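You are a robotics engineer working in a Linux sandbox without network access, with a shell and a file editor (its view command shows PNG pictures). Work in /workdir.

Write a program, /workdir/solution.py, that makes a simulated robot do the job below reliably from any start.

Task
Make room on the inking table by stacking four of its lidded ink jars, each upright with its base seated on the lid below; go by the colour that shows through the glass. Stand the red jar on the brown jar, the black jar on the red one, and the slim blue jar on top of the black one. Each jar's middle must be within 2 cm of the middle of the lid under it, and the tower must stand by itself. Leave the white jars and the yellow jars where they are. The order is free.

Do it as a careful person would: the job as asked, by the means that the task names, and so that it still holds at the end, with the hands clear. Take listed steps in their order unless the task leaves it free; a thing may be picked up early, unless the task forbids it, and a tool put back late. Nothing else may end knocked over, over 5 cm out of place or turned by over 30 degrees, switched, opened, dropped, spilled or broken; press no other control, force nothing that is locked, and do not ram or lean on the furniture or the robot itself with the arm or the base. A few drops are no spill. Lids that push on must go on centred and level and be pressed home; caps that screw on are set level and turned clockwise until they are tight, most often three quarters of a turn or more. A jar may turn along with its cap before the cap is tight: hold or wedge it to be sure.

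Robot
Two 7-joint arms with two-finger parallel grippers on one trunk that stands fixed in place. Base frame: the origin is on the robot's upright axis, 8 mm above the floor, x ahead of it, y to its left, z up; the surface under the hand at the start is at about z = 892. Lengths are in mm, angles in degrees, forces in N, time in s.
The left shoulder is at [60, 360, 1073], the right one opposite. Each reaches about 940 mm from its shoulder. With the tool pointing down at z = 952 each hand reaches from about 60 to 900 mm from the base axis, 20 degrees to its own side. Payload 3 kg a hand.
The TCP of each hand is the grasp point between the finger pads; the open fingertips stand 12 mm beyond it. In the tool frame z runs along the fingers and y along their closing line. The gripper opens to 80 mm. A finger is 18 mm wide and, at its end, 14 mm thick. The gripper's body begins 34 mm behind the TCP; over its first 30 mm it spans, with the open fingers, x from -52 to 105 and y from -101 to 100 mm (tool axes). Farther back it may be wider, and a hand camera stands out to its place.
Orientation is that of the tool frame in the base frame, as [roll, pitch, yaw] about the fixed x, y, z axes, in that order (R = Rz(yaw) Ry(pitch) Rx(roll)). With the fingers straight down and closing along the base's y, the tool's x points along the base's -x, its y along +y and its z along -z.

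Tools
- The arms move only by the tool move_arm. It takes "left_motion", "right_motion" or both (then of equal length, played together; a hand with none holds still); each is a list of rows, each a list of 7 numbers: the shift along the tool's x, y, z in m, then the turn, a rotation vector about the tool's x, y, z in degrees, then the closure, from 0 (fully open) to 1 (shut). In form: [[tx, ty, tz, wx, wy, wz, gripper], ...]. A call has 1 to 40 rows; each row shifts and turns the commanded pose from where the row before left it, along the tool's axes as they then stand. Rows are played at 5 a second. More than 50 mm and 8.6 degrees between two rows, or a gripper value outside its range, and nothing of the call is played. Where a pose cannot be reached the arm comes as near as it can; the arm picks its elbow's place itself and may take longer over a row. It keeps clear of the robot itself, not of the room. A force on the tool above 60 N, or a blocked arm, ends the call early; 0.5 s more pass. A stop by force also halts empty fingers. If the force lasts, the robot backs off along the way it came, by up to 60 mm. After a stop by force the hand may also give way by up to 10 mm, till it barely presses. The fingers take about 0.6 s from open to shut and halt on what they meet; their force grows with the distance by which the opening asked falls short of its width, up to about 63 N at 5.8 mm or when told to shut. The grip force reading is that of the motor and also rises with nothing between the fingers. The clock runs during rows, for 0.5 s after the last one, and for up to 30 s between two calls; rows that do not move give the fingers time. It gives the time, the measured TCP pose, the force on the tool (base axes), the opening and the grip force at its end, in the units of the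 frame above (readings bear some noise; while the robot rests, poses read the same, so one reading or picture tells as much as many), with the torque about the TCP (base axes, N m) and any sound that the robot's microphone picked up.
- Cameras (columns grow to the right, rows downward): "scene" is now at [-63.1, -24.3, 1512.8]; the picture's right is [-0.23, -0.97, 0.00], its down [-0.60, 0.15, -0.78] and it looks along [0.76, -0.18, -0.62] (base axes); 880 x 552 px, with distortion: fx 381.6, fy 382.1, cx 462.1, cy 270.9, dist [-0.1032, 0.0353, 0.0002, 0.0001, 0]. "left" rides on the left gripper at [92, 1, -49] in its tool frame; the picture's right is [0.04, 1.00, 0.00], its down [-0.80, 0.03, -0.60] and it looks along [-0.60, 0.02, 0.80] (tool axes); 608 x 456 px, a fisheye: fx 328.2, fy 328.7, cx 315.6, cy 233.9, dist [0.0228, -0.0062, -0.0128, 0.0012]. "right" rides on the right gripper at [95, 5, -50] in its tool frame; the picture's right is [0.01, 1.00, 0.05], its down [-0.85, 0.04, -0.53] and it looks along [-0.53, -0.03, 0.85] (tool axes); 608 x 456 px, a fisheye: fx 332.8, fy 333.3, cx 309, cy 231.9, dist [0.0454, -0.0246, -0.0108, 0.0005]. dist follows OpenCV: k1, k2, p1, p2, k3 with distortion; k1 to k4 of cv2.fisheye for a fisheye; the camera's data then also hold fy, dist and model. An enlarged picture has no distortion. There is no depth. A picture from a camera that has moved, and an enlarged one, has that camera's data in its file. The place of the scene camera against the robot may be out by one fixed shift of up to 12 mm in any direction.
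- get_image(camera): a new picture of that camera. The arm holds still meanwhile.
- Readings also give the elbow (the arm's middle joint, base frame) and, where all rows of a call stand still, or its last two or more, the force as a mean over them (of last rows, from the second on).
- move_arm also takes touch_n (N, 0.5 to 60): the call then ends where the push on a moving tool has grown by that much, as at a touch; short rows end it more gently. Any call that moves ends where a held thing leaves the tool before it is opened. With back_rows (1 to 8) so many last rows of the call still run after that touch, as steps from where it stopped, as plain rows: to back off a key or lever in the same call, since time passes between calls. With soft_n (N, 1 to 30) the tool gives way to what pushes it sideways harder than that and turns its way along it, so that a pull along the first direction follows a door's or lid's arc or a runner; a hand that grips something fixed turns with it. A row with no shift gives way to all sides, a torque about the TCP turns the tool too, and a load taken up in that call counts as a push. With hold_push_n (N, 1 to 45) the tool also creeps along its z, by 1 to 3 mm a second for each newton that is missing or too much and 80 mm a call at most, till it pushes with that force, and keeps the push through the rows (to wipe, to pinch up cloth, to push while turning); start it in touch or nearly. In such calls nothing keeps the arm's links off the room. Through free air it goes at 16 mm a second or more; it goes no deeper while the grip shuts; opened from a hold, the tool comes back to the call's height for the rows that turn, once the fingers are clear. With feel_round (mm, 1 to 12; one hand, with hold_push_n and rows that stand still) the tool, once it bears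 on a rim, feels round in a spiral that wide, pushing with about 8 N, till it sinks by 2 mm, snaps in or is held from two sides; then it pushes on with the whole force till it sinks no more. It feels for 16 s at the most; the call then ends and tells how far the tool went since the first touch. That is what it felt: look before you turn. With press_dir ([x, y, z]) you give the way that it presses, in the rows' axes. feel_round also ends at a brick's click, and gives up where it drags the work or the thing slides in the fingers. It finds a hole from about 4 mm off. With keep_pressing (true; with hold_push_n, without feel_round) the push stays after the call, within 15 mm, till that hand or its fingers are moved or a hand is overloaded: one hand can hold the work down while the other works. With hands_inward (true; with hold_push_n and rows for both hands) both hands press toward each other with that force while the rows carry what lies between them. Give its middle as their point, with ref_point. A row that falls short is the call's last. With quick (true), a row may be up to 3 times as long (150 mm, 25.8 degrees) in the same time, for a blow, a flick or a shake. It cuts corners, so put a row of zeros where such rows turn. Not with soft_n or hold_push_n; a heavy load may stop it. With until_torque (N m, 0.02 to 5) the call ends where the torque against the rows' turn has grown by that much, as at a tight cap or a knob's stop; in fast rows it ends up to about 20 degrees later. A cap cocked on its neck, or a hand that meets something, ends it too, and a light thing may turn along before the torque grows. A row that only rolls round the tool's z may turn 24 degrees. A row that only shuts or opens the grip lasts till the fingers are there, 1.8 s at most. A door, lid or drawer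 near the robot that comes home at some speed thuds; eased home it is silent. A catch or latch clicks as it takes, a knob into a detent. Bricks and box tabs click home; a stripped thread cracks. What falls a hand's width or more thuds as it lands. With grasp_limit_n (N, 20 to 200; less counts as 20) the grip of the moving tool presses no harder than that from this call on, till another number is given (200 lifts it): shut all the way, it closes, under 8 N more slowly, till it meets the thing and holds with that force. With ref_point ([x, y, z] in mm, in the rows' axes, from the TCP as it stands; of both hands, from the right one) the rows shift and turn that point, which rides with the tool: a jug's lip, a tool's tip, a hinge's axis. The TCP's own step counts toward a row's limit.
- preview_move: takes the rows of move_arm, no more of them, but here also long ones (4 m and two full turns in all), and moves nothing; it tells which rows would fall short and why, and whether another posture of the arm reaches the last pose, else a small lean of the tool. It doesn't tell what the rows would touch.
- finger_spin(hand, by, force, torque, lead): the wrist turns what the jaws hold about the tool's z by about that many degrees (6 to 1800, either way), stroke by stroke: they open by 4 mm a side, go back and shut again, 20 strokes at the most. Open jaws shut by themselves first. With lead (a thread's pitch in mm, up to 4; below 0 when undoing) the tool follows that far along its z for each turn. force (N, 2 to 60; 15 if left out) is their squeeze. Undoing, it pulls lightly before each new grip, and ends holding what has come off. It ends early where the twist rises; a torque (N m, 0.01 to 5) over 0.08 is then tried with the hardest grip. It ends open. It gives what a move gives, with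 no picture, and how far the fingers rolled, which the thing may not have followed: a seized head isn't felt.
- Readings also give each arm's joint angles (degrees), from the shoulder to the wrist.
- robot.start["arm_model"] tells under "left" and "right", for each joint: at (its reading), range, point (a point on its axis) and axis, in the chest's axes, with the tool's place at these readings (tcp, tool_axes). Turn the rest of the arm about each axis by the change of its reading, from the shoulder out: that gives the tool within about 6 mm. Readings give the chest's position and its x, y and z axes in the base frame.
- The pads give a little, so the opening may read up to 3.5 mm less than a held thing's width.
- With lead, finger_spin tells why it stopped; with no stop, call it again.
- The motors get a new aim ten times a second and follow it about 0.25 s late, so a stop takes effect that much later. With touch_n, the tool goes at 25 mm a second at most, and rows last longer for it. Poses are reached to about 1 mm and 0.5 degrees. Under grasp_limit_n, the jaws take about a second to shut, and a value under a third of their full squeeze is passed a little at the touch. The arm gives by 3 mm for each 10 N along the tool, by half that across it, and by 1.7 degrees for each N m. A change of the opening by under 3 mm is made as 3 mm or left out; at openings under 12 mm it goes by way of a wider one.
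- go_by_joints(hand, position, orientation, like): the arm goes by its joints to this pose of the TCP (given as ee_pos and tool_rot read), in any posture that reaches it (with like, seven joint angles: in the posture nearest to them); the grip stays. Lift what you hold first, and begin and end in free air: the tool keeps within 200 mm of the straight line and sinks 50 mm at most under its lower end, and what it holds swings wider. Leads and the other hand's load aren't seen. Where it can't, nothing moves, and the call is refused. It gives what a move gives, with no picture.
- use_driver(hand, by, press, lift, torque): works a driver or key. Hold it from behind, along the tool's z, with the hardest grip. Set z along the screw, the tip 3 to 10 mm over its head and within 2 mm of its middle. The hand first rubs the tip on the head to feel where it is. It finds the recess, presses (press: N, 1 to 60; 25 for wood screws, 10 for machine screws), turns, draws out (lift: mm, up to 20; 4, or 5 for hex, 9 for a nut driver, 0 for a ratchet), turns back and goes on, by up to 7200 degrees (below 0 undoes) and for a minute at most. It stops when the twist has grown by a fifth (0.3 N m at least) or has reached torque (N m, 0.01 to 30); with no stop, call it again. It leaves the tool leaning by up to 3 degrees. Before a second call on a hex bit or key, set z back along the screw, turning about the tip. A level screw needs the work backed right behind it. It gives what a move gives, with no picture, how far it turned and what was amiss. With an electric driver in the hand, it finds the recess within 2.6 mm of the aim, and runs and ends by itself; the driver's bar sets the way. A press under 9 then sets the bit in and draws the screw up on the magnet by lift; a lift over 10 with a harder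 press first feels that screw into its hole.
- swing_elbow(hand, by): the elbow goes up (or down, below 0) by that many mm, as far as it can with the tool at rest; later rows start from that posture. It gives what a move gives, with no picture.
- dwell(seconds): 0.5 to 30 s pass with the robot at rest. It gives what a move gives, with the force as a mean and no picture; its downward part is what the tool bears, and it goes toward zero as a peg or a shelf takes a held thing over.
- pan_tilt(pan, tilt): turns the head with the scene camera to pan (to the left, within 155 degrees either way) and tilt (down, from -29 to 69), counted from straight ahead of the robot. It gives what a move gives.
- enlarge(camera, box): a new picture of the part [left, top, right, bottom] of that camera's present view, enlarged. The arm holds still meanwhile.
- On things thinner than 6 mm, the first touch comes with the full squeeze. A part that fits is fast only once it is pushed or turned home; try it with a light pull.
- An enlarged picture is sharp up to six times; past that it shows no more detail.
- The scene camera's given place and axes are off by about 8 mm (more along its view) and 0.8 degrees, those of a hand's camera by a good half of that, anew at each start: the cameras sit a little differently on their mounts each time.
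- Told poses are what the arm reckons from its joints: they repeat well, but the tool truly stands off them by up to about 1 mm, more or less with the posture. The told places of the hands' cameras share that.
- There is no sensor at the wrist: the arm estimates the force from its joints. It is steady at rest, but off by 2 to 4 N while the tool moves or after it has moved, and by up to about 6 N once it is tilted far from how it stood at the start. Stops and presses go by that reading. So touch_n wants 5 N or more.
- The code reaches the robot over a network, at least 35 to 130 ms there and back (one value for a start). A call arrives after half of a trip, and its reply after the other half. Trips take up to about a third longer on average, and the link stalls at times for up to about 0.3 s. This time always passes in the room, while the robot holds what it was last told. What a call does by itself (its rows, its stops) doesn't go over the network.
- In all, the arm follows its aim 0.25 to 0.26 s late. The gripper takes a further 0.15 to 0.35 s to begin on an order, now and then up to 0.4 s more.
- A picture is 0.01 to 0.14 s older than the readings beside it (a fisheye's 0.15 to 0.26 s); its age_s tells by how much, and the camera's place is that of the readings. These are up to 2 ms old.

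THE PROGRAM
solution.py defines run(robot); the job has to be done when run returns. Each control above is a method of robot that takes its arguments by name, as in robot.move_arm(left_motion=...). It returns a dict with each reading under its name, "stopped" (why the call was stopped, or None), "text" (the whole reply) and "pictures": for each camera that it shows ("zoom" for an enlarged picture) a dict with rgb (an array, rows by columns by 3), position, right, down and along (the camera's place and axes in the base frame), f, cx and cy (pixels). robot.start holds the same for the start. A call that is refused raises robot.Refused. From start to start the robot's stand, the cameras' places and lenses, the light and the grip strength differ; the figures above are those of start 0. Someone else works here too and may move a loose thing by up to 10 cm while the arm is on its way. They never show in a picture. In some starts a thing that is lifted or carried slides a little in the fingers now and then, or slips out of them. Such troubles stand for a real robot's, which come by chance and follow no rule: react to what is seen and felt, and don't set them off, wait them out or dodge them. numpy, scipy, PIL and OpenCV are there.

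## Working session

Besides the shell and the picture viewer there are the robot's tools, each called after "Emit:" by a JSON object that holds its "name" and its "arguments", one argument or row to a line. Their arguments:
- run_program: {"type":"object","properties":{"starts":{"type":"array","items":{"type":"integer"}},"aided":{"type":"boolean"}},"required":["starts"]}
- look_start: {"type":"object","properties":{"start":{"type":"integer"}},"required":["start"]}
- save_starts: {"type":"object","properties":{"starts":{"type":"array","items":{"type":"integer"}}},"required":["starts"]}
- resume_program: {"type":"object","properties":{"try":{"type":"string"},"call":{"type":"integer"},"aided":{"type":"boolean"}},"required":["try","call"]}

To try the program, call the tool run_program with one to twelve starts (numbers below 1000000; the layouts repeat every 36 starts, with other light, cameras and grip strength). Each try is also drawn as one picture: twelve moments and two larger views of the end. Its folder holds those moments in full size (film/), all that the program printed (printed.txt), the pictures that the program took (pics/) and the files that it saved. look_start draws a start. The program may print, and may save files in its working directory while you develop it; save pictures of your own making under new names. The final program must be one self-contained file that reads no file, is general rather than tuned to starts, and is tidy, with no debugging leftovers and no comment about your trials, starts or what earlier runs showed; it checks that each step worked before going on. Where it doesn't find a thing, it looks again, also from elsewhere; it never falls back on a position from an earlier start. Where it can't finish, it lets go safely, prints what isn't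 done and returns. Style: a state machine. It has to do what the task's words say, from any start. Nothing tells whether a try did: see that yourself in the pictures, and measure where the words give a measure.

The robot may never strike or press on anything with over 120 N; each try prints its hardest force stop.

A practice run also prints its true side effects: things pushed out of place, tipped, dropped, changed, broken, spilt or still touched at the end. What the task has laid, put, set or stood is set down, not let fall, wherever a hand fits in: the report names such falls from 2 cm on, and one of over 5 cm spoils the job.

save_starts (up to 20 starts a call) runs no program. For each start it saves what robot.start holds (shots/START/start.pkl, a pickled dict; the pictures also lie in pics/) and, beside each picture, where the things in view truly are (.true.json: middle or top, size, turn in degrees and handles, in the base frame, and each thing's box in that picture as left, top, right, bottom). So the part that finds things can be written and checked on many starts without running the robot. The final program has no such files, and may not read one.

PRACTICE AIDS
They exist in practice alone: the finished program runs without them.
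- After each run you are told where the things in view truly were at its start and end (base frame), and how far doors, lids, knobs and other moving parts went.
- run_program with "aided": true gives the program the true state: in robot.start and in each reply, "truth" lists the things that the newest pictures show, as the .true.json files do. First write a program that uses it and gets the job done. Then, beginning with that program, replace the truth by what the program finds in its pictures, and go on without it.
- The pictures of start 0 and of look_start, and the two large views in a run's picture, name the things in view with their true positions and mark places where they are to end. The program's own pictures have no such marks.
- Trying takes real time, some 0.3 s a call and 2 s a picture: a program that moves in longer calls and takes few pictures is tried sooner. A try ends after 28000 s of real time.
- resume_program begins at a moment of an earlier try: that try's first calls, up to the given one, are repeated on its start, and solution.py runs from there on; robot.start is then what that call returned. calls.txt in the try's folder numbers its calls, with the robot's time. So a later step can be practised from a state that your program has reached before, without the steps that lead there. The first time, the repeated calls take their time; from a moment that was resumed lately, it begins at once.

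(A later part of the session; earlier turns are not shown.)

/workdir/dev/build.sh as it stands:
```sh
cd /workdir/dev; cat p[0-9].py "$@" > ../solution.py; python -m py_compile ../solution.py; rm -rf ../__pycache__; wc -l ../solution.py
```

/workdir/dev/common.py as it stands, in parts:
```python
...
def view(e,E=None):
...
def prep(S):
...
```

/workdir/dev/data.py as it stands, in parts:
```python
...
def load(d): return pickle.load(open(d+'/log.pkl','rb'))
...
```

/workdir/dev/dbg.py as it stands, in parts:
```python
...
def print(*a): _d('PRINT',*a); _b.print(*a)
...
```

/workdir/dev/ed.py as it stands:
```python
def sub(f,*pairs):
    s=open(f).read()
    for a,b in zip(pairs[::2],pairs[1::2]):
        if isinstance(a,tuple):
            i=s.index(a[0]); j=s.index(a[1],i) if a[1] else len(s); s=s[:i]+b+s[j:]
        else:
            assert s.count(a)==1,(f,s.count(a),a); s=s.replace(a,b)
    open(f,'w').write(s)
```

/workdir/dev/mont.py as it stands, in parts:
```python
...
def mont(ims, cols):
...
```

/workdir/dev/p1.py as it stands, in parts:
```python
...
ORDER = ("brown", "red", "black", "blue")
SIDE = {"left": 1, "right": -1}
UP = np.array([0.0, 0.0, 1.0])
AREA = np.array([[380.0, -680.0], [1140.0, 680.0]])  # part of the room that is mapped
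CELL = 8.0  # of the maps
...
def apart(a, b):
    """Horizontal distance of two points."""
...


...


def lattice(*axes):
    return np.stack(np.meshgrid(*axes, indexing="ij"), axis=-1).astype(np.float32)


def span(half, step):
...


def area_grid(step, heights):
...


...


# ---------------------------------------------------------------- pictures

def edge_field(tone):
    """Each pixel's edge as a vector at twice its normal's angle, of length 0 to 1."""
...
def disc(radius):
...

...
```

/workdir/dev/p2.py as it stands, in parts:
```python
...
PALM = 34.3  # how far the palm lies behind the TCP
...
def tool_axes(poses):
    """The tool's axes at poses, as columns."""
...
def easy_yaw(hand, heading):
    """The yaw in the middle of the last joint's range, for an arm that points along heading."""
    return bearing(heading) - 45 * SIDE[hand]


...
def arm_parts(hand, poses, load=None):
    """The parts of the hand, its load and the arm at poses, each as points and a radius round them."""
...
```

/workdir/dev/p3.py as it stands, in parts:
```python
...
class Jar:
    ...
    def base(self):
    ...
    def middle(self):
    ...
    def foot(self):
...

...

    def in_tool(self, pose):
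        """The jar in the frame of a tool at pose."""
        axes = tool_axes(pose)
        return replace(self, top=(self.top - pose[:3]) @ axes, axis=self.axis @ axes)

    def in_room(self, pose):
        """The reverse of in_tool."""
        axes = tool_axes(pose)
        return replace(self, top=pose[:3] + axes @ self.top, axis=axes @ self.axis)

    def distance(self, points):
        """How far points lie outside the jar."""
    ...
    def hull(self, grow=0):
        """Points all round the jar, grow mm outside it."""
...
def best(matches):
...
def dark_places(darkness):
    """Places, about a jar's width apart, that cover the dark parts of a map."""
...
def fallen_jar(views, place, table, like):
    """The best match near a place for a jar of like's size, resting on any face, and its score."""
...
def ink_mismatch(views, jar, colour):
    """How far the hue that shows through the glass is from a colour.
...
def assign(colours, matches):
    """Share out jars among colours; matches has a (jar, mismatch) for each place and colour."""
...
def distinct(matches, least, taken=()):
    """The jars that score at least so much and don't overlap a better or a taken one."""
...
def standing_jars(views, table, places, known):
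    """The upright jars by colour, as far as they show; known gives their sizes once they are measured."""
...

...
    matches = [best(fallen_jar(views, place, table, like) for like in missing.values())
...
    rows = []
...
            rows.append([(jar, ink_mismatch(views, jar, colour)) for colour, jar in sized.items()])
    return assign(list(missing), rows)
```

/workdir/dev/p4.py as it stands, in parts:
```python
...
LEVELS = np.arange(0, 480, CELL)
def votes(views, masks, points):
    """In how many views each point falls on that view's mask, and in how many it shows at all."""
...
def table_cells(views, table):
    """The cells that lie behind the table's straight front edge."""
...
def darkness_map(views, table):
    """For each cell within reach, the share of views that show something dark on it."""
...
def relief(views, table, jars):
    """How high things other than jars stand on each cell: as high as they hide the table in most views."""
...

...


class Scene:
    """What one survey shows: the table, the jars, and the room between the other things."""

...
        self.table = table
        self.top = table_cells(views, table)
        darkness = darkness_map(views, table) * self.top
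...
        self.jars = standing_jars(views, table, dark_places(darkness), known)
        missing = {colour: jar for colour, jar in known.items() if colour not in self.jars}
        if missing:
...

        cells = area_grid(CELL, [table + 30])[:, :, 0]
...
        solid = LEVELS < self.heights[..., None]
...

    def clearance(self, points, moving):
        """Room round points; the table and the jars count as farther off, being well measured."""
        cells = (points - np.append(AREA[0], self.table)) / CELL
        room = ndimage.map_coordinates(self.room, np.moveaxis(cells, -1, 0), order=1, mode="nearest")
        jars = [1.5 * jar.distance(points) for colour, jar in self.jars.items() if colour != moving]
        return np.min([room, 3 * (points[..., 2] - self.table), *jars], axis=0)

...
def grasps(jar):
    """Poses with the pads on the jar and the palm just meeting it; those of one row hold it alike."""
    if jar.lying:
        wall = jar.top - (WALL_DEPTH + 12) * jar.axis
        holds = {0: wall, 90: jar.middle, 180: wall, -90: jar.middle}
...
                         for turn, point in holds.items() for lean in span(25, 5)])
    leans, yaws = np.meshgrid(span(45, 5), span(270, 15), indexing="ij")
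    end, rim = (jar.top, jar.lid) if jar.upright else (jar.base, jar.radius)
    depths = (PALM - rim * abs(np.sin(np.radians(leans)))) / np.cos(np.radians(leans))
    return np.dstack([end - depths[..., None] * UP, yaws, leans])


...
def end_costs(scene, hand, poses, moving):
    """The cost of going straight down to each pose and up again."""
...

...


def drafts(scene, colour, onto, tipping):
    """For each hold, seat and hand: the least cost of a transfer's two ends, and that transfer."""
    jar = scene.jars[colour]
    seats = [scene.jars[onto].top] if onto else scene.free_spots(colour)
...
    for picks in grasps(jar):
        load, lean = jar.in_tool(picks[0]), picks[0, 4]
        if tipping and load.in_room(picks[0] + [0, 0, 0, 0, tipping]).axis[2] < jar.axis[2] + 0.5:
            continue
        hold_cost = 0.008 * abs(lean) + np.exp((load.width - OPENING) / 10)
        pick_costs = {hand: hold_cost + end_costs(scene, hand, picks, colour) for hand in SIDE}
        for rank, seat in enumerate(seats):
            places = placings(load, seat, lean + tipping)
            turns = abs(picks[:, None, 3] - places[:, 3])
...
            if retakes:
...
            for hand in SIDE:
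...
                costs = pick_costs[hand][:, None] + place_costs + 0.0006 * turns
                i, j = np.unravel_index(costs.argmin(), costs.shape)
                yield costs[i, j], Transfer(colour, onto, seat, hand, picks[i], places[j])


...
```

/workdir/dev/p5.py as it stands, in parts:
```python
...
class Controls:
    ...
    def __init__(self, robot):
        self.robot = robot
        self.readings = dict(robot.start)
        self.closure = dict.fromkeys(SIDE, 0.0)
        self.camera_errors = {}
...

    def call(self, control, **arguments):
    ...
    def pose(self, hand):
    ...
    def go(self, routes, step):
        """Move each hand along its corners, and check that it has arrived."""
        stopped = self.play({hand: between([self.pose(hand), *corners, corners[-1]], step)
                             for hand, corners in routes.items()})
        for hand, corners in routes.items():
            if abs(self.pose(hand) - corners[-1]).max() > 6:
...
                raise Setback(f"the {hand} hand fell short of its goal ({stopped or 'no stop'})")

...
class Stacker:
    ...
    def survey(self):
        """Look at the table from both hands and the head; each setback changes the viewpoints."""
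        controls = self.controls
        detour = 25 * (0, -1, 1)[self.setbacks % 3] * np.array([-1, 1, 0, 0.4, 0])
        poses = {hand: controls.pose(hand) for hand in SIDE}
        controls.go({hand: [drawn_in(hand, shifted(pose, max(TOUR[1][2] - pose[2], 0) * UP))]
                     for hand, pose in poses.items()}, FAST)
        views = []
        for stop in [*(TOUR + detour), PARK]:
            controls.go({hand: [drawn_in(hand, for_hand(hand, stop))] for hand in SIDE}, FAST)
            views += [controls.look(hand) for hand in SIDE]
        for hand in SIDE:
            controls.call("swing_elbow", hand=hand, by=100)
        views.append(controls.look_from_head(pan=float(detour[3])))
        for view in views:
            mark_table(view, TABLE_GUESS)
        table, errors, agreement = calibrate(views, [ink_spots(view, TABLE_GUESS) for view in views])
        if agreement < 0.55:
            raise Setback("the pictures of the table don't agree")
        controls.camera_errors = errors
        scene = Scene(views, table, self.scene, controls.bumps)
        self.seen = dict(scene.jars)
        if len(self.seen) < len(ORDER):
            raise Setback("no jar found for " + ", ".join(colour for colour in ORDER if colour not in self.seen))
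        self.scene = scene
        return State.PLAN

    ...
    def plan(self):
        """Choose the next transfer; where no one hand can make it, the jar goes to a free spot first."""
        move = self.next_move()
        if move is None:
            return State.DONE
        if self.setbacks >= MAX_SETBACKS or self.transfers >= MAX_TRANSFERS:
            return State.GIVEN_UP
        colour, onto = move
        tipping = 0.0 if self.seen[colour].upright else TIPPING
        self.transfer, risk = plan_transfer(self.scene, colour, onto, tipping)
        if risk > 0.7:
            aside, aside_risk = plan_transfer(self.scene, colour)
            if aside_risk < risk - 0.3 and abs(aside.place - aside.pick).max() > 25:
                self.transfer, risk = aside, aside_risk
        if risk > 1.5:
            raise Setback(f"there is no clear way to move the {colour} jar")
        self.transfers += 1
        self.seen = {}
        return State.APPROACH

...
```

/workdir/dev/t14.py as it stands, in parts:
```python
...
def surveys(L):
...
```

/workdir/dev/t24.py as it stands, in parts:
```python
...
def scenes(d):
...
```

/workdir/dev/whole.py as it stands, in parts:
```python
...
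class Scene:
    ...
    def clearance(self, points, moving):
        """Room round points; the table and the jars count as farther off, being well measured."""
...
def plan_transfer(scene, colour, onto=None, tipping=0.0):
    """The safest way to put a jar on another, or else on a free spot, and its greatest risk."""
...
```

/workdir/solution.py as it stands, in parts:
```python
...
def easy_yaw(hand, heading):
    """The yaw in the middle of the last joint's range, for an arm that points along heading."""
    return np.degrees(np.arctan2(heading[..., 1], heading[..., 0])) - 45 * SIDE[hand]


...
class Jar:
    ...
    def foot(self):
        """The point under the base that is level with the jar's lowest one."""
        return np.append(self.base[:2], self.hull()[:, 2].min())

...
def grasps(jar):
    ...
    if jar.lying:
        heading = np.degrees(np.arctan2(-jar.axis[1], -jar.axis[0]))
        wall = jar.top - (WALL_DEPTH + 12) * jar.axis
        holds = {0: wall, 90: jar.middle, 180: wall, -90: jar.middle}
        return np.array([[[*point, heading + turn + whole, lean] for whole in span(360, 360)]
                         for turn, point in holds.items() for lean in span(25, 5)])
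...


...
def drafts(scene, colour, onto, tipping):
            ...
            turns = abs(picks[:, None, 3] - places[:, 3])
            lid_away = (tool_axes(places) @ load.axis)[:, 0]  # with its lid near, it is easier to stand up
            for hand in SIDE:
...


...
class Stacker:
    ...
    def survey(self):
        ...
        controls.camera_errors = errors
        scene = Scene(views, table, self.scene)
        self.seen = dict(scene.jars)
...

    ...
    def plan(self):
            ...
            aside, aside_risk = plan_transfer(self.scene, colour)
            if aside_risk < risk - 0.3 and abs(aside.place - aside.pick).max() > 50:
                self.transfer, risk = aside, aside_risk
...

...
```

View /workdir/dev/m0.png

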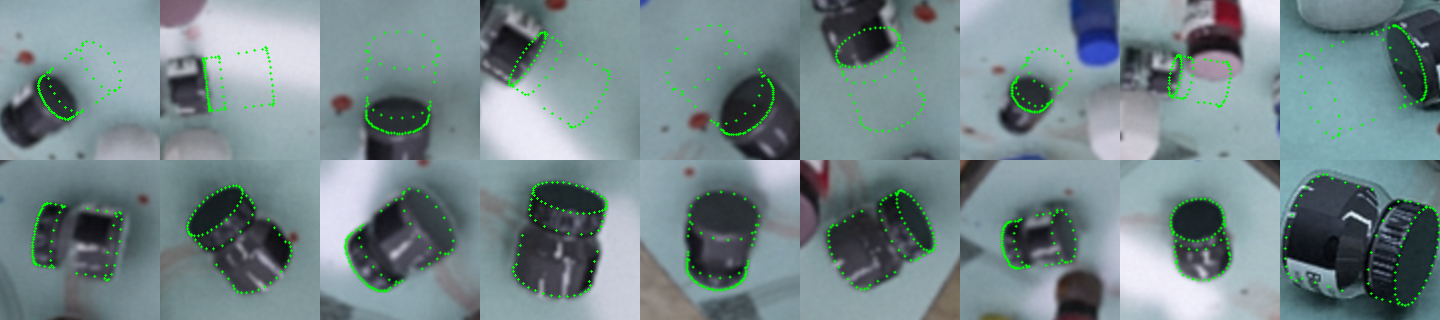

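```bash
cd /workdir/dev; cat > e1.py <<'EOF'
from ed import sub
sub('p1.py','''

# ---------------------------------------------------------------- pictures''','''

def map_value(cells, point):
    return ndimage.map_coordinates(cells, ((point[:2] - AREA[0]) / CELL)[:, None], order=0)[0]


# ---------------------------------------------------------------- pictures''')
sub('p3.py',('def fallen_jars(',None),'''def fallen_jars(views, table, new_darkness, missing, found):
    """Those of the missing jars that show, whichever way up, where no other dark thing was before."""
    matches = [best(fallen_jar(views, place, table, like) for like in missing.values())
               for place in dark_places(new_darkness)
               if all(apart(place, jar.top) > jar.radius for jar in found.values())]
    rows = []
    for spot in (jar.middle for jar in distinct(matches, 0.25, found.values())):
        if map_value(new_darkness, spot) > 0.4 and len(rows) < len(missing):
            sized = {colour: fallen_jar(views, spot, table, like)[0] for colour, like in missing.items()}
            rows.append([(jar, ink_mismatch(views, jar, colour)) for colour, jar in sized.items()])
    return assign(list(missing), rows)
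''')
sub('p4.py',('class Scene:','    def clearance'),'''def bottle_relief(views, table, inked):
    """How high clear bottles stand: up to the dark cap over the cells that show their ink."""
    levels = LEVELS[LEVELS < 330]
    dark, seen = votes(views, [view.dark for view in views], area_grid(CELL, table + levels))
    caps = np.where(dark > 0.7 * np.maximum(seen, 4), levels, 0).max(axis=2)
    return ndimage.grey_dilation(caps * (inked & (caps > 120)), footprint=disc(3))


class Scene:
    """What one survey shows: the table, the jars, and the room between the other things."""

    def __init__(self, views, table, earlier, bumps=()):
        self.table = table
        self.top = table_cells(views, table)
        darkness = darkness_map(views, table) * self.top
        known, dark_before = (earlier.jars, earlier.dark_things) if earlier else ({}, False)
        self.jars = standing_jars(views, table, dark_places(darkness), known)
        missing = {colour: jar for colour, jar in known.items() if colour not in self.jars}
        if missing:
            self.jars |= fallen_jars(views, table, darkness * ~dark_before, missing, self.jars)

        cells = area_grid(CELL, [table + 30])[:, :, 0]
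        off_jars = np.full(self.top.shape, np.inf)
        for jar in self.jars.values():
            off_jars = np.minimum(off_jars, jar.distance(cells))
        dark_now = (darkness > 0.55) & (off_jars > 30)
        self.dark_things = dark_now | dark_before
        heights = relief(views, table, self.jars.values()) * (self.top & (off_jars > 20))
        self.heights = np.maximum(ndimage.grey_opening(heights, 2), bottle_relief(views, table, dark_now))
        solid = LEVELS < self.heights[..., None]
        for bump in bumps:
            near = np.linalg.norm(cells[..., :2] - bump[:2], axis=-1, keepdims=True) < 40
            solid |= near & (table + LEVELS < bump[2] + PALM)
        outside, inside = (ndimage.distance_transform_edt(part) for part in (~solid, solid))
        self.room = CELL * (outside - inside)

''',
'''def drafts(scene, colour, onto, tipping):''','''def retake_costs(scene, colour, seat):
    """For a jar that is laid on a seat: some headings, and the cost of taking it to stand it up."""
    poses = np.array([[[*(seat + 30 * UP), heading + whole, 15] for whole in span(360, 360)]
                      for heading in span(180, 15)])
    costs = np.min([end_costs(scene, hand, poses, colour) for hand in SIDE], axis=(0, 2))
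    return poses[:, 1, 3], costs.clip(0, 5)


def drafts(scene, colour, onto, tipping):''',
'''    for picks in grasps(jar):
''','''    retakes = [retake_costs(scene, colour, seat) for seat in seats if jar.lying and not tipping]
    for picks in grasps(jar):
''',
('            lid_away =','                costs = pick_costs'),'''            seat_costs = 0.1 * rank
            if retakes:
                seat_costs += np.interp(bearing(-tool_axes(places) @ load.axis), *retakes[rank])
            for hand in SIDE:
                place_costs = end_costs(scene, hand, places, colour) + seat_costs
''',
'''        heading = np.degrees(np.arctan2(-jar.axis[1], -jar.axis[0]))
''','',
'heading + turn + whole','bearing(-jar.axis) + turn + whole')
sub('p1.py','''def lattice(''','''def bearing(v):
    return np.degrees(np.arctan2(v[..., 1], v[..., 0]))


def lattice(''')
sub('p2.py','np.degrees(np.arctan2(heading[..., 1], heading[..., 0])) - 45','bearing(heading) - 45')
sub('p3.py','''        """The point under the base that is level with the jar's lowest one."""
        return np.append(self.base[:2], self.hull()[:, 2].min())''','''        """The point under the middle that is level with the jar's lowest one."""
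        return np.append(self.middle[:2], self.hull()[:, 2].min())''')
sub('p5.py','abs(aside.place - aside.pick).max() > 50','abs(aside.place - aside.pick).max() > 25',
'''        self.camera_errors = {}
''','''        self.camera_errors = {}
        self.bumps = []  # places at which a hand met something on its way
''',
'''.max() > 6:
''','''.max() > 6:
                if stopped and "force" in stopped:
                    self.bumps.append(self.pose(hand)[:3])
''',
'Scene(views, table, self.scene)','Scene(views, table, self.scene, controls.bumps)')
EOF
python e1.py; cat > t27.py <<'EOF'
from t14 import *
def one(d):
    V,z,E,fr=prep(surveys(data.load(d))[0]); sc=Scene(V,z,None)
    b=bottle_relief(V,z,sc.dark_things)
    im=cv2.applyColorMap(np.uint8(sc.heights*.75),cv2.COLORMAP_JET); e=(b>0)&~ndimage.binary_erosion(b>0); im[e]=255
    return cv2.copyMakeBorder(cv2.resize(im[::-1,::-1],None,fx=1.5,fy=1.5,interpolation=0),1,1,1,1,0)
if __name__=='__main__':
    ds=sorted(glob.glob('/workdir/runs/00[78]*')+glob.glob('/workdir/runs/014*'))
    with Pool(2) as p: cv2.imwrite('m0.png',mont(p.map(one,ds),4))
EOF
python -c "import common"; python t27.py; python t14.py 015_start55 014_start54 | cut -c1-130 | head -16; rm /tmp/sc_*; (python t25.py > /tmp/t25.txt 2>&1 &)
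```

```text
/workdir/runs/014_start54
  9s bro[ 652. -186.  964.] red[636. -33. 964.] bla[807. -85. 969.] blu[767.  47. 979.]
  8s bro[ 652. -188.  964.] red[ 652. -187. 1025.] bla[808. -86. 969.] blu[768.  46. 978.]
  10s bro[ 652. -187.  965.] red[ 652. -186. 1026.] bla[753. -66. 933.]FALLEN blu[768.  46. 980.]
  9s bro[ 652. -187.  965.] red[ 652. -186. 1026.] bla[625. -86. 969.] blu[767.  47. 980.]
  9s bro[ 652. -187.  964.] red[ 651. -186. 1026.] bla[ 652. -187. 1092.] blu[768.  46. 978.]
  8s bro[ 653. -187.  965.] red[ 651. -186. 1026.] bla[ 652. -188. 1092.] blu[ 650. -186. 1169.]
/workdir/runs/015_start55
  10s bro[675. -76. 962.] red[649.  85. 961.] bla[812.  40. 966.] blu[765. 168. 977.]
  8s bro[675. -77. 962.] red[ 675.  -76. 1023.] bla[812.  40. 966.] blu[766. 168. 977.]
  11s bro[674. -77. 961.] red[ 675.  -77. 1022.] bla[860. -35. 931.]FALLEN blu[766. 168. 976.]
  12s bro[674. -77. 961.] red[ 675.  -77. 1021.] bla[560. -38. 931.]FALLEN blu[766. 169. 976.]
  12s bro[674. -77. 961.] red[ 675.  -77. 1022.] bla[561. -38. 929.]FALLEN blu[766. 168. 975.]
  11s bro[674. -77. 959.] red[ 675.  -76. 1020.] bla[560. -38. 929.]FALLEN blu[765. 169. 974.]
  10s bro[674. -77. 959.] red[ 675.  -76. 1020.] bla[560. -38. 928.]FALLEN blu[765. 168. 974.]
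  10s bro[674. -77. 960.] red[ 675.  -77. 1021.] bla[560. -38. 930.]FALLEN blu[765. 168. 975.]
```

View /workdir/dev/m0.png

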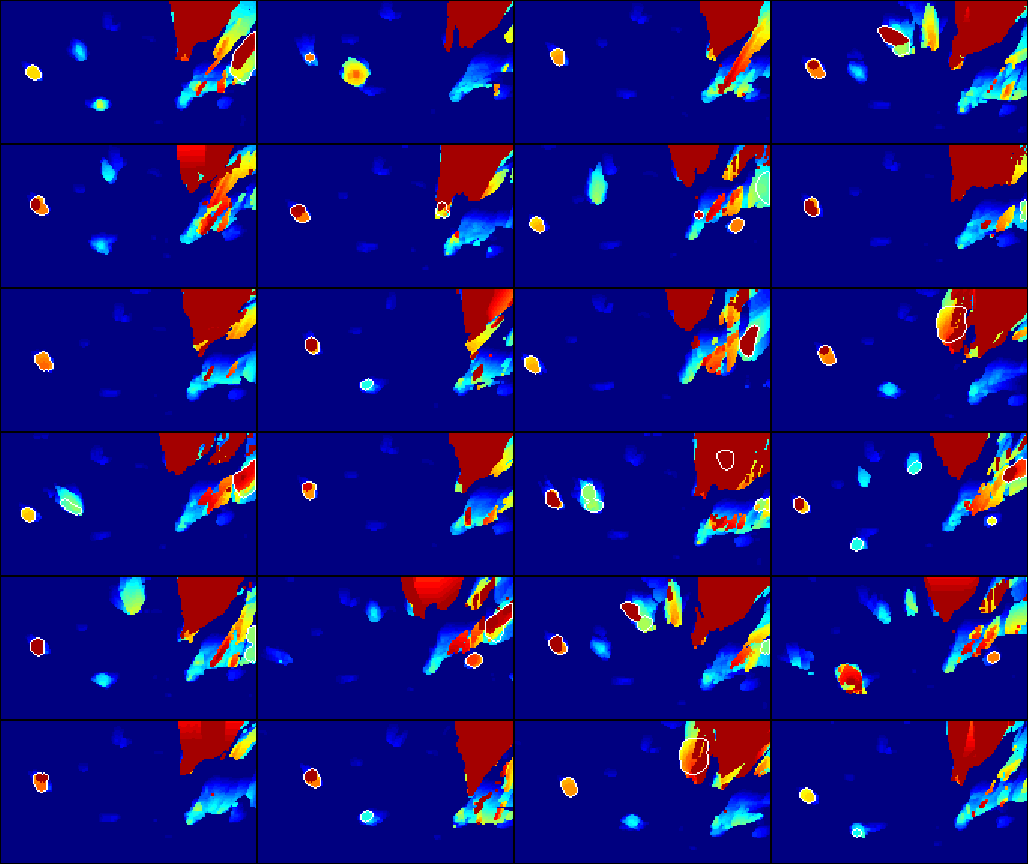

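```bash
cd /workdir/dev; pkill -f t25.py; cat > e1.py <<'EOF'
from ed import sub
sub('p4.py','''        self.heights = np.maximum(ndimage.grey_opening(heights, 2), bottle_relief(views, table, dark_now))
''','''        heights = ndimage.grey_opening(heights, 2)
        low = ndimage.maximum_filter(heights, 7) < 120
        self.heights = np.maximum(heights, bottle_relief(views, table, dark_now & low))
''')
EOF
python e1.py; python -c "import common"; rm -f /tmp/sc_*; timeout 575 python t25.py
```

```text
[ 0 41 43  1  0  0  0  0  0 11]
014_start51 red [ 608. -229.  933.] 249 ['FAIL'] {'blue': 335, 'black': 232, 'brown': 79}
014_start51 blue [775. 126. 928.] 116 ['FAIL'] {'black': 320, 'red': 318, 'brown': 318}
014_start86 blue [643. 124. 918.] 118 ['FAIL'] {'black': 294, 'red': 294, 'brown': 294}
014_start73 black [ 832. -176.  927.] 111 ['FAIL'] {'red': 238, 'brown': 238, 'blue': 236}
014_start73 blue [ 617. -133.  922.] 142 ['FAIL'] {'black': 56, 'red': 58, 'brown': 59}
014_start75 blue [790.  47. 933.] 54 ['r51/0.4', 'l51/0.1', 'r51/0.1'] {'black': 256, 'red': 257, 'brown': 256}
014_start79 red [654. -43. 928.] 11 ['FAIL'] {'blue': 67, 'black': 157, 'brown': 208}
014_start79 black [ 701. -190.  929.] 51 ['FAIL'] {'red': 104, 'brown': 105, 'blue': 160}
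014_start79 black [ 680. -131.  930.] 75 ['FAIL'] {'red': 133, 'brown': 135, 'blue': 108}
008_start2 black [842. -10. 921.] 150 ['FAIL'] {'red': 196, 'brown': 197, 'blue': 155}
008_start2 black [776.  21. 921.] 288 ['FAIL'] {'red': 174, 'brown': 174, 'blue': 103}
008_start2 blue [ 741. -104.  919.] 316 ['FAIL'] {'black': 61, 'red': 61, 'brown': 63}
```

```bash
cd /workdir/dev; cat > t28.py <<'EOF'
from t24 import *
cases=[('014_start51','red',608,-229,249),('014_start51','blue',775,126,116),('014_start86','blue',643,124,118),('014_start73','black',832,-176,111),('014_start79','red',654,-43,11),('014_start79','black',701,-190,51),('014_start79','black',680,-131,75),('008_start2','black',842,-10,150),('008_start2','black',776,21,288)]
names='f1 f2 palm box brk cam flange wrist fore fore2'.split()
def g(a):
    d,c,x,y,h=a; sc=scenes(d)[ORDER.index(c)-1]; j=sc.jars[c]; ax=np.array([np.cos(np.radians(h)),np.sin(np.radians(h)),0])
    sc.jars[c]=replace(j,axis=ax,top=np.array([x,y,sc.table+j.radius])+ax*j.height/2)
    t,r=plan_transfer(sc,c)
    txt=str((a,t.hand,t.pick,round(r,1),{n:int(sc.clearance(p,c).min()-q) for n,(p,q) in zip(names,arm_parts(t.hand,t.pick[None])) if sc.clearance(p,c).min()-q<15}))
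    im=cv2.resize(cv2.applyColorMap(np.uint8(sc.heights*.75),cv2.COLORMAP_JET),None,fx=8,fy=8,interpolation=0)
    P=lambda p:(int(p[1]-AREA[0,1]+4),int(p[0]-AREA[0,0]+4))
    for o in sc.jars.values():
        for p in o.hull(): cv2.circle(im,P(p),2,(255,255,255),-1)
    for p,q in list(arm_parts(t.hand,t.pick[None]))[:6]:
        for u in p[0]: cv2.circle(im,P(u),2,(255,0,255),-1)
    return txt,cv2.getRectSubPix(im,(400,400),tuple(map(float,P([x,y]))))[::-1,::-1]
if __name__=='__main__':
    with Pool(2) as p: R=p.map(g,cases)
    for r in R: print(r[0])
    cv2.imwrite('m0.png',cv2.resize(mont([r[1] for r in R],3),None,fx=.75,fy=.75))
EOF
python t28.py | sed 's/array//g; s/np.float64//'
```

```text
(('014_start51', 'red', 608, -229, 249), 'left', ([ 613., -217.,  933., -111.,   20.]), (7.8), {'palm': 5, 'brk': 1, 'cam': -18})
(('014_start51', 'blue', 775, 126, 116), 'left', ([ 775.,  126.,  928., -154.,  -25.]), (2.9), {'f2': 13, 'palm': -9})
(('014_start86', 'blue', 643, 124, 118), 'right', ([645., 119., 918., 118.,  20.]), (1.9), {'f1': -5})
(('014_start73', 'black', 832, -176, 111), 'right', ([ 832., -176.,  927.,   21.,    5.]), (23.5), {'palm': -11, 'box': -18, 'flange': -3, 'wrist': 14})
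(('014_start79', 'red', 654, -43, 11), 'right', ([641., -45., 928.,  11., -20.]), (17.2), {'f1': -9, 'palm': -24, 'box': -11})
(('014_start79', 'black', 701, -190, 51), 'right', ([ 701., -190.,  929.,  -39.,  -15.]), (2.7), {'palm': -8})
(('014_start79', 'black', 680, -131, 75), 'right', ([ 677., -141.,  929.,   75.,  -25.]), (1.9), {'cam': -5})
(('008_start2', 'black', 842, -10, 150), 'left', ([851., -15., 920., -30.,  10.]), (1000.0), {})
(('008_start2', 'black', 776, 21, 288), 'right', ([776.,  21., 920., 198., -25.]), (2.8), {'palm': -9})
```

View /workdir/dev/m0.png

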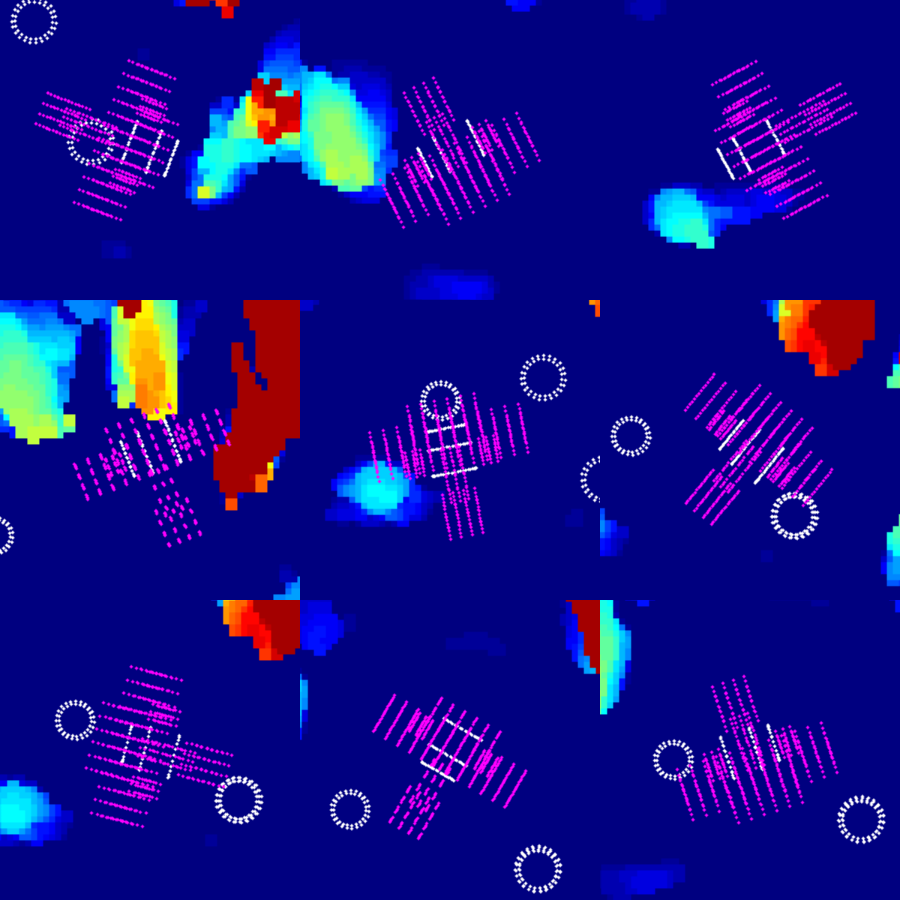

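```bash
cd /workdir/dev; cat > e1.py <<'EOF'
from ed import sub
sub('p3.py','''    def in_tool(self, pose):
        """The jar in the frame of a tool at pose."""
        axes = tool_axes(pose)
''','''    def skew(self, pose):
        """How far fingers that shut at pose turn a lying jar, till it is square to them."""
        return (pose[3] - bearing(self.axis) + 45) % 90 - 45 if self.lying else 0.0

    def in_tool(self, pose):
        """The jar in the frame of a tool that has shut on it at pose."""
        axes = tool_axes(pose - [0, 0, 0, self.skew(pose), 0])
''','"""The reverse of in_tool."""','"""Where a jar in the frame of a tool is, with that tool at pose."""')
sub('p4.py',('        holds = {0: wall','    leans, yaws = np.meshgrid'),
'''        holds = [(wall, turn, lean) for turn in (-15, 0, 15, 165, 180, 195) for lean in span(24, 8)]
        holds += [(jar.middle, turn, lean) for turn in (-90, 90) for lean in span(40, 8)]
        return np.array([[[*point, bearing(-jar.axis) + turn + whole, lean] for whole in span(360, 360)]
                         for point, turn, lean in holds])
''','hold_cost = 0.008 * abs(lean) + np.exp','hold_cost = 0.008 * (abs(lean) + abs(jar.skew(picks[0]))) + np.exp')
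EOF
python e1.py; python -c "import common"; (python t25.py > /tmp/t25.txt 2>&1 &); sh build.sh dbg.py
```

```text
1258 ../solution.py
```

Emit:
{"name": "run_program", "arguments": {
  "starts": [55,52,54,9,11,49,80,82],
  "aided": true
}}

```text
start 55: the program ran to its end; ended at 222 s after 128 calls; force stops 0; side effects: none; picture: runs/016_start55/film.png
truly, at the start (base frame, mm): ink jar middle [649.0, 85.0, 928.0], turned 13.0 degrees; ink jar middle [676.0, -77.0, 928.0], turned -6.0 degrees; ink jar middle [811.0, 39.0, 930.0], turned -13.0 degrees; ink jar middle [766.0, 168.0, 935.0], turned 12.0 degrees; lid middle [655.0, -244.0, 964.0], turned 18.0 degrees; lid middle [676.0, -77.0, 954.0], turned -6.0 degrees; ink jar middle [655.0, -244.0, 933.0], turned 18.0 degrees; lid middle [649.0, 85.0, 954.0], turned 13.0 degrees; lid middle [728.0, -279.0, 959.0], turned -17.0 degrees; lid middle [766.0, 168.0, 969.0], turned 12.0 degrees; ink jar middle [728.0, -279.0, 930.0], turned -17.0 degrees; lid middle [719.0, 585.0, 1124.0], turned -40.0 degrees; lid middle [811.0, 39.0, 959.0], turned -13.0 degrees; drawing ink bottle middle [719.0, 585.0, 1014.0], turned -40.0 degrees; lid middle [688.0, -472.0, 944.0], turned 30.0 degrees
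truly, at the end (base frame, mm): ink jar middle [677.0, -77.0, 989.0], turned 13.0 degrees; ink jar middle [676.0, -77.0, 928.0], turned -6.0 degrees; ink jar middle [678.0, -78.0, 1053.0], turned -15.0 degrees; ink jar middle [679.0, -77.0, 1125.0], turned 12.0 degrees; lid middle [719.0, 585.0, 1124.0], turned -40.0 degrees
truly, parts that move: water spray bottle trigger turns from 0 (shut) to 20 (open) degrees: -0 at the start, -0 to -0 on the way, -0 at the end
Done: the red jar stands on the brown one, 2 mm off its middle.
Done: the black jar stands on the red one, 1 mm off its middle.
Done: the blue jar stands on the black one, 2 mm off its middle.

start 52: the program ran to its end; ended at 290 s after 167 calls; force stops 0; side effects: none; picture: runs/016_start52/film.png
truly, at the start (base frame, mm): ink jar middle [652.0, 47.0, 936.0], turned -7.0 degrees; ink jar middle [672.0, -111.0, 936.0], turned -10.0 degrees; ink jar middle [829.0, -12.0, 938.0], turned 13.0 degrees; ink jar middle [778.0, 125.0, 943.0], turned 8.0 degrees; soft ground bottle middle [542.0, 212.0, 977.0], turned 18.0 degrees; lid middle [778.0, 125.0, 977.0], turned 8.0 degrees; lid middle [652.0, 47.0, 962.0], turned -7.0 degrees; lid middle [654.0, -278.0, 972.0], turned 15.0 degrees; foil roll middle [896.0, 186.0, 967.0], turned -74.0 degrees; lid middle [765.0, 535.0, 1119.0], turned -29.0 degrees; ink jar middle [654.0, -278.0, 941.0], turned 15.0 degrees; lid middle [726.0, -315.0, 967.0], turned -19.0 degrees; lid middle [672.0, -111.0, 962.0], turned -10.0 degrees; lid middle [829.0, -12.0, 967.0], turned 13.0 degrees; drawing ink bottle middle [765.0, 535.0, 1015.0], turned -29.0 degrees; ink jar middle [726.0, -315.0, 938.0], turned -19.0 degrees
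truly, at the end (base frame, mm): ink jar middle [671.0, -109.0, 997.0], turned -22.0 degrees; ink jar middle [672.0, -111.0, 936.0], turned -10.0 degrees; ink jar middle [670.0, -109.0, 1061.0], turned 15.0 degrees; ink jar middle [669.0, -110.0, 1133.0], turned 4.0 degrees; lid middle [669.0, -110.0, 1166.0], turned 4.0 degrees; soft ground bottle middle [542.0, 212.0, 977.0], turned 18.0 degrees; lid middle [765.0, 535.0, 1119.0], turned -29.0 degrees; lid middle [654.0, -278.0, 972.0], turned 15.0 degrees
truly, parts that move: water spray bottle trigger turns from 0 (shut) to 20 (open) degrees: -0 at the start, -0 to -0 on the way, -0 at the end
SET_DOWN: the black jar has slipped
Done: the red jar stands on the brown one, 3 mm off its middle.
Done: the black jar stands on the red one, 1 mm off its middle.
Done: the blue jar stands on the black one, 2 mm off its middle.

start 54: the program ran to its end; ended at 276 s after 159 calls; force stops 0; side effects: none; picture: runs/016_start54/film.png
truly, at the start (base frame, mm): ink jar middle [636.0, -33.0, 932.0], turned -15.0 degrees; ink jar middle [653.0, -186.0, 932.0], turned 4.0 degrees; ink jar middle [808.0, -84.0, 934.0], turned 14.0 degrees; ink jar middle [767.0, 47.0, 939.0], turned 11.0 degrees; lid middle [612.0, -341.0, 968.0], turned 11.0 degrees; lid middle [774.0, 485.0, 1137.0], turned 51.0 degrees; lid middle [653.0, -186.0, 958.0], turned 4.0 degrees; ink jar middle [612.0, -341.0, 937.0], turned 11.0 degrees; foil roll middle [588.0, 133.0, 963.0], turned -107.0 degrees; lid middle [681.0, -383.0, 963.0], turned -23.0 degrees; ink jar middle [681.0, -383.0, 934.0], turned -23.0 degrees; drawing ink bottle middle [774.0, 485.0, 1022.0], turned 51.0 degrees; lid middle [636.0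, -33.0, 958.0], turned -15.0 degrees; lid middle [767.0, 47.0, 973.0], turned 11.0 degrees; water spray bottle trigger middle [858.0, -371.0, 1083.0], turned to -0.0 degrees (shut 0.0, open 20.0); lid middle [619.0, -571.0, 948.0], turned 24.0 degrees
truly, at the end (base frame, mm): ink jar middle [652.0, -186.0, 993.0], turned -44.0 degrees; ink jar middle [653.0, -186.0, 932.0], turned 5.0 degrees; ink jar middle [649.0, -188.0, 1057.0], turned -1.0 degrees; ink jar middle [649.0, -186.0, 1129.0], turned 11.0 degrees; lid middle [649.0, -186.0, 1162.0], turned 11.0 degrees; lid middle [649.0, -188.0, 1086.0], turned -1.0 degrees; lid middle [612.0, -341.0, 968.0], turned 11.0 degrees; lid middle [774.0, 485.0, 1137.0], turned 51.0 degrees; lid middle [652.0, -186.0, 1019.0], turned -44.0 degrees; ink jar middle [612.0, -341.0, 937.0], turned 11.0 degrees
truly, parts that move: water spray bottle trigger turns from 0 (shut) to 20 (open) degrees: -0 at the start, -0 to -0 on the way, -0 at the end
CARRY: the red jar has slipped
Done: the red jar stands on the brown one, 1 mm off its middle.
Done: the black jar stands on the red one, 3 mm off its middle.
Done: the blue jar stands on the black one, 3 mm off its middle.

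start 9: the program ran to its end; ended at 566 s after 361 calls; force stops 0; side effects: caddy jar tipped; picture: runs/016_start9/film.png
truly, at the start (base frame, mm): ink jar middle [677.0, -96.0, 932.0], turned -12.0 degrees; ink jar middle [674.0, -257.0, 932.0], turned -31.0 degrees; ink jar middle [828.0, -158.0, 934.0], turned -19.0 degrees; ink jar middle [787.0, -4.0, 939.0], turned 12.0 degrees; lid middle [634.0, -402.0, 968.0], turned 9.0 degrees; lid middle [674.0, -257.0, 958.0], turned -31.0 degrees; ink jar middle [634.0, -402.0, 937.0], turned 9.0 degrees; lid middle [701.0, -447.0, 963.0], turned -26.0 degrees; ink jar middle [701.0, -447.0, 934.0], turned -26.0 degrees; lid middle [677.0, -96.0, 958.0], turned -12.0 degrees; lid middle [845.0, 407.0, 1130.0], turned 13.0 degrees; lid middle [787.0, -4.0, 973.0], turned 12.0 degrees; water spray bottle trigger middle [851.0, -433.0, 1083.0], turned to -0.0 degrees (shut 0.0, open 20.0); lid middle [631.0, -632.0, 948.0], turned 21.0 degrees; ink jar middle [631.0, -632.0, 927.0], turned 21.0 degrees; lid middle [828.0, -158.0, 963.0], turned -19.0 degrees
truly, at the end (base frame, mm): ink jar middle [674.0, -258.0, 993.0], turned -177.0 degrees; ink jar middle [675.0, -257.0, 932.0], turned -31.0 degrees; ink jar middle [674.0, -256.0, 1057.0], turned -49.0 degrees; ink jar middle [808.0, 87.0, 929.0], turned -135.0 degrees; lid middle [674.0, -256.0, 1086.0], turned -49.0 degrees; lid middle [634.0, -402.0, 968.0], turned 9.0 degrees; lid middle [674.0, -258.0, 1019.0], turned -177.0 degrees
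truly, parts that move: water spray bottle trigger turns from 0 (shut) to 20 (open) degrees: -0 at the start, -0 to -0 on the way, -0 at the end
CARRY: the right hand fell short of its goal (stopped in row 4 (right hand): the held thing left the tool; the commanded pose is now the measured one)
CARRY: the red jar has slipped
CARRY: the blue jar has slipped
CARRY: the blue jar has slipped
SURVEY: no jar found for blue
SURVEY: no jar found for blue
SURVEY: no jar found for blue
SURVEY: no jar found for blue
SURVEY: no jar found for blue
Done: the red jar stands on the brown one, 1 mm off its middle.
Done: the black jar stands on the red one, 2 mm off its middle.
Not done: the blue jar wasn't seen standing centred on the black one.

start 11: the program ran to its end; ended at 260 s after 159 calls; force stops 0; side effects: none; picture: runs/016_start11/film.png
truly, at the start (base frame, mm): ink jar middle [682.0, -21.0, 934.0], turned 6.0 degrees; ink jar middle [685.0, -184.0, 934.0], turned -14.0 degrees; ink jar middle [831.0, -70.0, 936.0], turned 2.0 degrees; ink jar middle [807.0, 66.0, 941.0], turned -8.0 degrees; fine grit bottle middle [605.0, 146.0, 970.0], turned 50.0 degrees; lid middle [656.0, -331.0, 970.0], turned 12.0 degrees; ink jar middle [656.0, -331.0, 939.0], turned 12.0 degrees; lid middle [685.0, -184.0, 960.0], turned -14.0 degrees; lid middle [725.0, -372.0, 965.0], turned -23.0 degrees; ink jar middle [725.0, -372.0, 936.0], turned -23.0 degrees; lid middle [807.0, 66.0, 975.0], turned -8.0 degrees; lid middle [682.0, -21.0, 960.0], turned 6.0 degrees; drawing ink bottle middle [827.0, 482.0, 1025.0], turned 57.0 degrees; lid middle [666.0, -561.0, 950.0], turned 25.0 degrees; ink jar middle [666.0, -561.0, 929.0], turned 25.0 degrees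; lid middle [831.0, -70.0, 965.0], turned 2.0 degrees
truly, at the end (base frame, mm): ink jar middle [685.0, -183.0, 995.0], turned -24.0 degrees; ink jar middle [685.0, -184.0, 934.0], turned -14.0 degrees; ink jar middle [686.0, -181.0, 1059.0], turned -45.0 degrees; ink jar middle [684.0, -181.0, 1131.0], turned 0.0 degrees; lid middle [684.0, -181.0, 1164.0], turned 0.0 degrees; lid middle [686.0, -181.0, 1088.0], turned -45.0 degrees; lid middle [656.0, -331.0, 970.0], turned 12.0 degrees
truly, parts that move: water spray bottle trigger turns from 0 (shut) to 20 (open) degrees: -0 at the start, -0 to -0 on the way, -0 at the end
CARRY: the black jar has slipped
Done: the red jar stands on the brown one, 2 mm off its middle.
Done: the black jar stands on the red one, 3 mm off its middle.
Done: the blue jar stands on the black one, 3 mm off its middle.

start 49: the program ran to its end; ended at 387 s after 221 calls; force stops 0; side effects: none; picture: runs/016_start49/film.png
truly, at the start (base frame, mm): ink jar middle [614.0, 43.0, 935.0], turned 3.0 degrees; ink jar middle [622.0, -132.0, 935.0], turned -4.0 degrees; ink jar middle [776.0, -24.0, 937.0], turned 3.0 degrees; ink jar middle [736.0, 114.0, 942.0], turned -17.0 degrees; lid middle [752.0, 540.0, 1134.0], turned 25.0 degrees; lid middle [584.0, -280.0, 971.0], turned 12.0 degrees; lid middle [736.0, 114.0, 976.0], turned -17.0 degrees; drawing ink bottle middle [752.0, 540.0, 1022.0], turned 25.0 degrees; lid middle [622.0, -132.0, 961.0], turned -4.0 degrees; ink jar middle [584.0, -280.0, 940.0], turned 12.0 degrees; lid middle [653.0, -322.0, 966.0], turned -23.0 degrees; lid middle [614.0, 43.0, 961.0], turned 3.0 degrees; ink jar middle [653.0, -322.0, 937.0], turned -23.0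 degrees; lid middle [594.0, -510.0, 951.0], turned 24.0 degrees; lid middle [776.0, -24.0, 966.0], turned 3.0 degrees; ink jar middle [594.0, -510.0, 930.0], turned 24.0 degrees
truly, at the end (base frame, mm): ink jar middle [623.0, -133.0, 996.0], turned -6.0 degrees; ink jar middle [622.0, -132.0, 935.0], turned -4.0 degrees; ink jar middle [622.0, -137.0, 1060.0], turned -1.0 degrees; ink jar middle [621.0, -137.0, 1132.0], turned -22.0 degrees; lid middle [621.0, -137.0, 1165.0], turned -22.0 degrees; lid middle [584.0, -280.0, 971.0], turned 12.0 degrees; lid middle [622.0, -137.0, 1089.0], turned -1.0 degrees; lid middle [752.0, 540.0, 1134.0], turned 25.0 degrees; lid middle [594.0, -510.0, 951.0], turned 24.0 degrees; lid middle [653.0, -322.0, 966.0], turned -23.0 degrees; ink jar middle [584.0, -280.0, 940.0], turned 12.0 degrees
truly, parts that move: water spray bottle trigger turns from 0 (shut) to 20 (open) degrees: -0 at the start, -0 to -0 on the way, -0 at the end
CARRY: the black jar has slipped
CARRY: the black jar has slipped
CARRY: the black jar has slipped
Done: the red jar stands on the brown one, 2 mm off its middle.
Done: the black jar stands on the red one, 4 mm off its middle.
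Done: the blue jar stands on the black one, 1 mm off its middle.

start 80: the program ran to its end; ended at 501 s after 294 calls; force stops 0; side effects: caddy jar tipped; picture: runs/016_start80/film.png
truly, at the start (base frame, mm): ink jar middle [633.0, 14.0, 937.0], turned 20.0 degrees; ink jar middle [667.0, -127.0, 937.0], turned 12.0 degrees; ink jar middle [810.0, -9.0, 939.0], turned -14.0 degrees; ink jar middle [750.0, 103.0, 944.0], turned 17.0 degrees; lid middle [649.0, -296.0, 973.0], turned 18.0 degrees; alcohol can middle [768.0, 304.0, 1002.0], turned 42.0 degrees; ink jar middle [649.0, -296.0, 942.0], turned 18.0 degrees; lid middle [722.0, -330.0, 968.0], turned -17.0 degrees; lid middle [667.0, -127.0, 963.0], turned 12.0 degrees; lid middle [750.0, 103.0, 978.0], turned 17.0 degrees; ink jar middle [722.0, -330.0, 939.0], turned -17.0 degrees; lid middle [711.0, 535.0, 1122.0], turned -49.0 degrees; lid middle [633.0, 14.0, 963.0], turned 20.0 degrees; drawing ink bottle middle [711.0, 535.0, 1017.0], turned -49.0 degrees; lid middle [682.0, -524.0, 953.0], turned 30.0 degrees; lid middle [810.0, -9.0, 968.0], turned -14.0 degrees
truly, at the end (base frame, mm): ink jar middle [666.0, -124.0, 998.0], turned -1.0 degrees; ink jar middle [666.0, -128.0, 937.0], turned 12.0 degrees; ink jar middle [665.0, -124.0, 1062.0], turned -14.0 degrees; ink jar middle [741.0, 86.0, 933.0], turned -58.0 degrees; lid middle [711.0, 535.0, 1122.0], turned -49.0 degrees; lid middle [649.0, -296.0, 973.0], turned 18.0 degrees; lid middle [665.0, -124.0, 1091.0], turned -14.0 degrees
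truly, parts that move: water spray bottle trigger turns from 0 (shut) to 20 (open) degrees: -0 at the start, -0 to -0 on the way, -0 at the end
CARRY: the blue jar has slipped
CARRY: the right hand fell short of its goal (stopped in row 7 (right hand): the held thing left the tool; the commanded pose is now the measured one)
SURVEY: no jar found for blue
SURVEY: no jar found for blue
SURVEY: no jar found for blue
SURVEY: no jar found for blue
SURVEY: no jar found for blue
SURVEY: no jar found for blue
SURVEY: no jar found for blue
Done: the red jar stands on the brown one, 3 mm off its middle.
Done: the black jar stands on the red one, 2 mm off its middle.
Not done: the blue jar wasn't seen standing centred on the black one.

start 82: the program ran to its end; ended at 218 s after 128 calls; force stops 0; side effects: none; picture: runs/016_start82/film.png
truly, at the start (base frame, mm): ink jar middle [616.0, 22.0, 923.0], turned 16.0 degrees; ink jar middle [638.0, -142.0, 923.0], turned -19.0 degrees; ink jar middle [777.0, -35.0, 925.0], turned 1.0 degrees; ink jar middle [755.0, 92.0, 930.0], turned 11.0 degrees; lid middle [589.0, 146.0, 1087.0], turned -77.0 degrees; lid middle [594.0, -291.0, 959.0], turned 10.0 degrees; vegetable oil bottle middle [589.0, 146.0, 993.0], turned -77.0 degrees; lid middle [661.0, -335.0, 954.0], turned -24.0 degrees; ink jar middle [594.0, -291.0, 928.0], turned 10.0 degrees; lid middle [638.0, -142.0, 949.0], turned -19.0 degrees; water spray bottle trigger middle [857.0, -333.0, 1074.0], turned to -0.0 degrees (shut 0.0, open 20.0); ink jar middle [661.0, -335.0, 925.0], turned -24.0 degrees; lid middle [616.0, 22.0, 949.0], turned 16.0 degrees; lid middle [755.0, 92.0, 964.0], turned 11.0 degrees; water spray bottle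 middle [874.0, -308.0, 1006.0], turned 55.0 degrees; lid middle [597.0, -522.0, 939.0], turned 23.0 degrees
truly, at the end (base frame, mm): ink jar middle [636.0, -143.0, 984.0], turned -14.0 degrees; ink jar middle [638.0, -142.0, 923.0], turned -19.0 degrees; ink jar middle [636.0, -140.0, 1048.0], turned -28.0 degrees; ink jar middle [635.0, -139.0, 1120.0], turned 10.0 degrees; lid middle [634.0, -139.0, 1153.0], turned 10.0 degrees; lid middle [589.0, 146.0, 1087.0], turned -77.0 degrees; lid middle [594.0, -291.0, 959.0], turned 10.0 degrees; lid middle [636.0, -140.0, 1077.0], turned -28.0 degrees; lid middle [764.0, 514.0, 1101.0], turned -27.0 degrees; lid middle [597.0, -522.0, 939.0], turned 23.0 degrees
truly, parts that move: water spray bottle trigger turns from 0 (shut) to 20 (open) degrees: -0 at the start, -0 to -0 on the way, -0 at the end
Done: the red jar stands on the brown one, 4 mm off its middle.
Done: the black jar stands on the red one, 2 mm off its middle.
Done: the blue jar stands on the black one, 2 mm off its middle.
```

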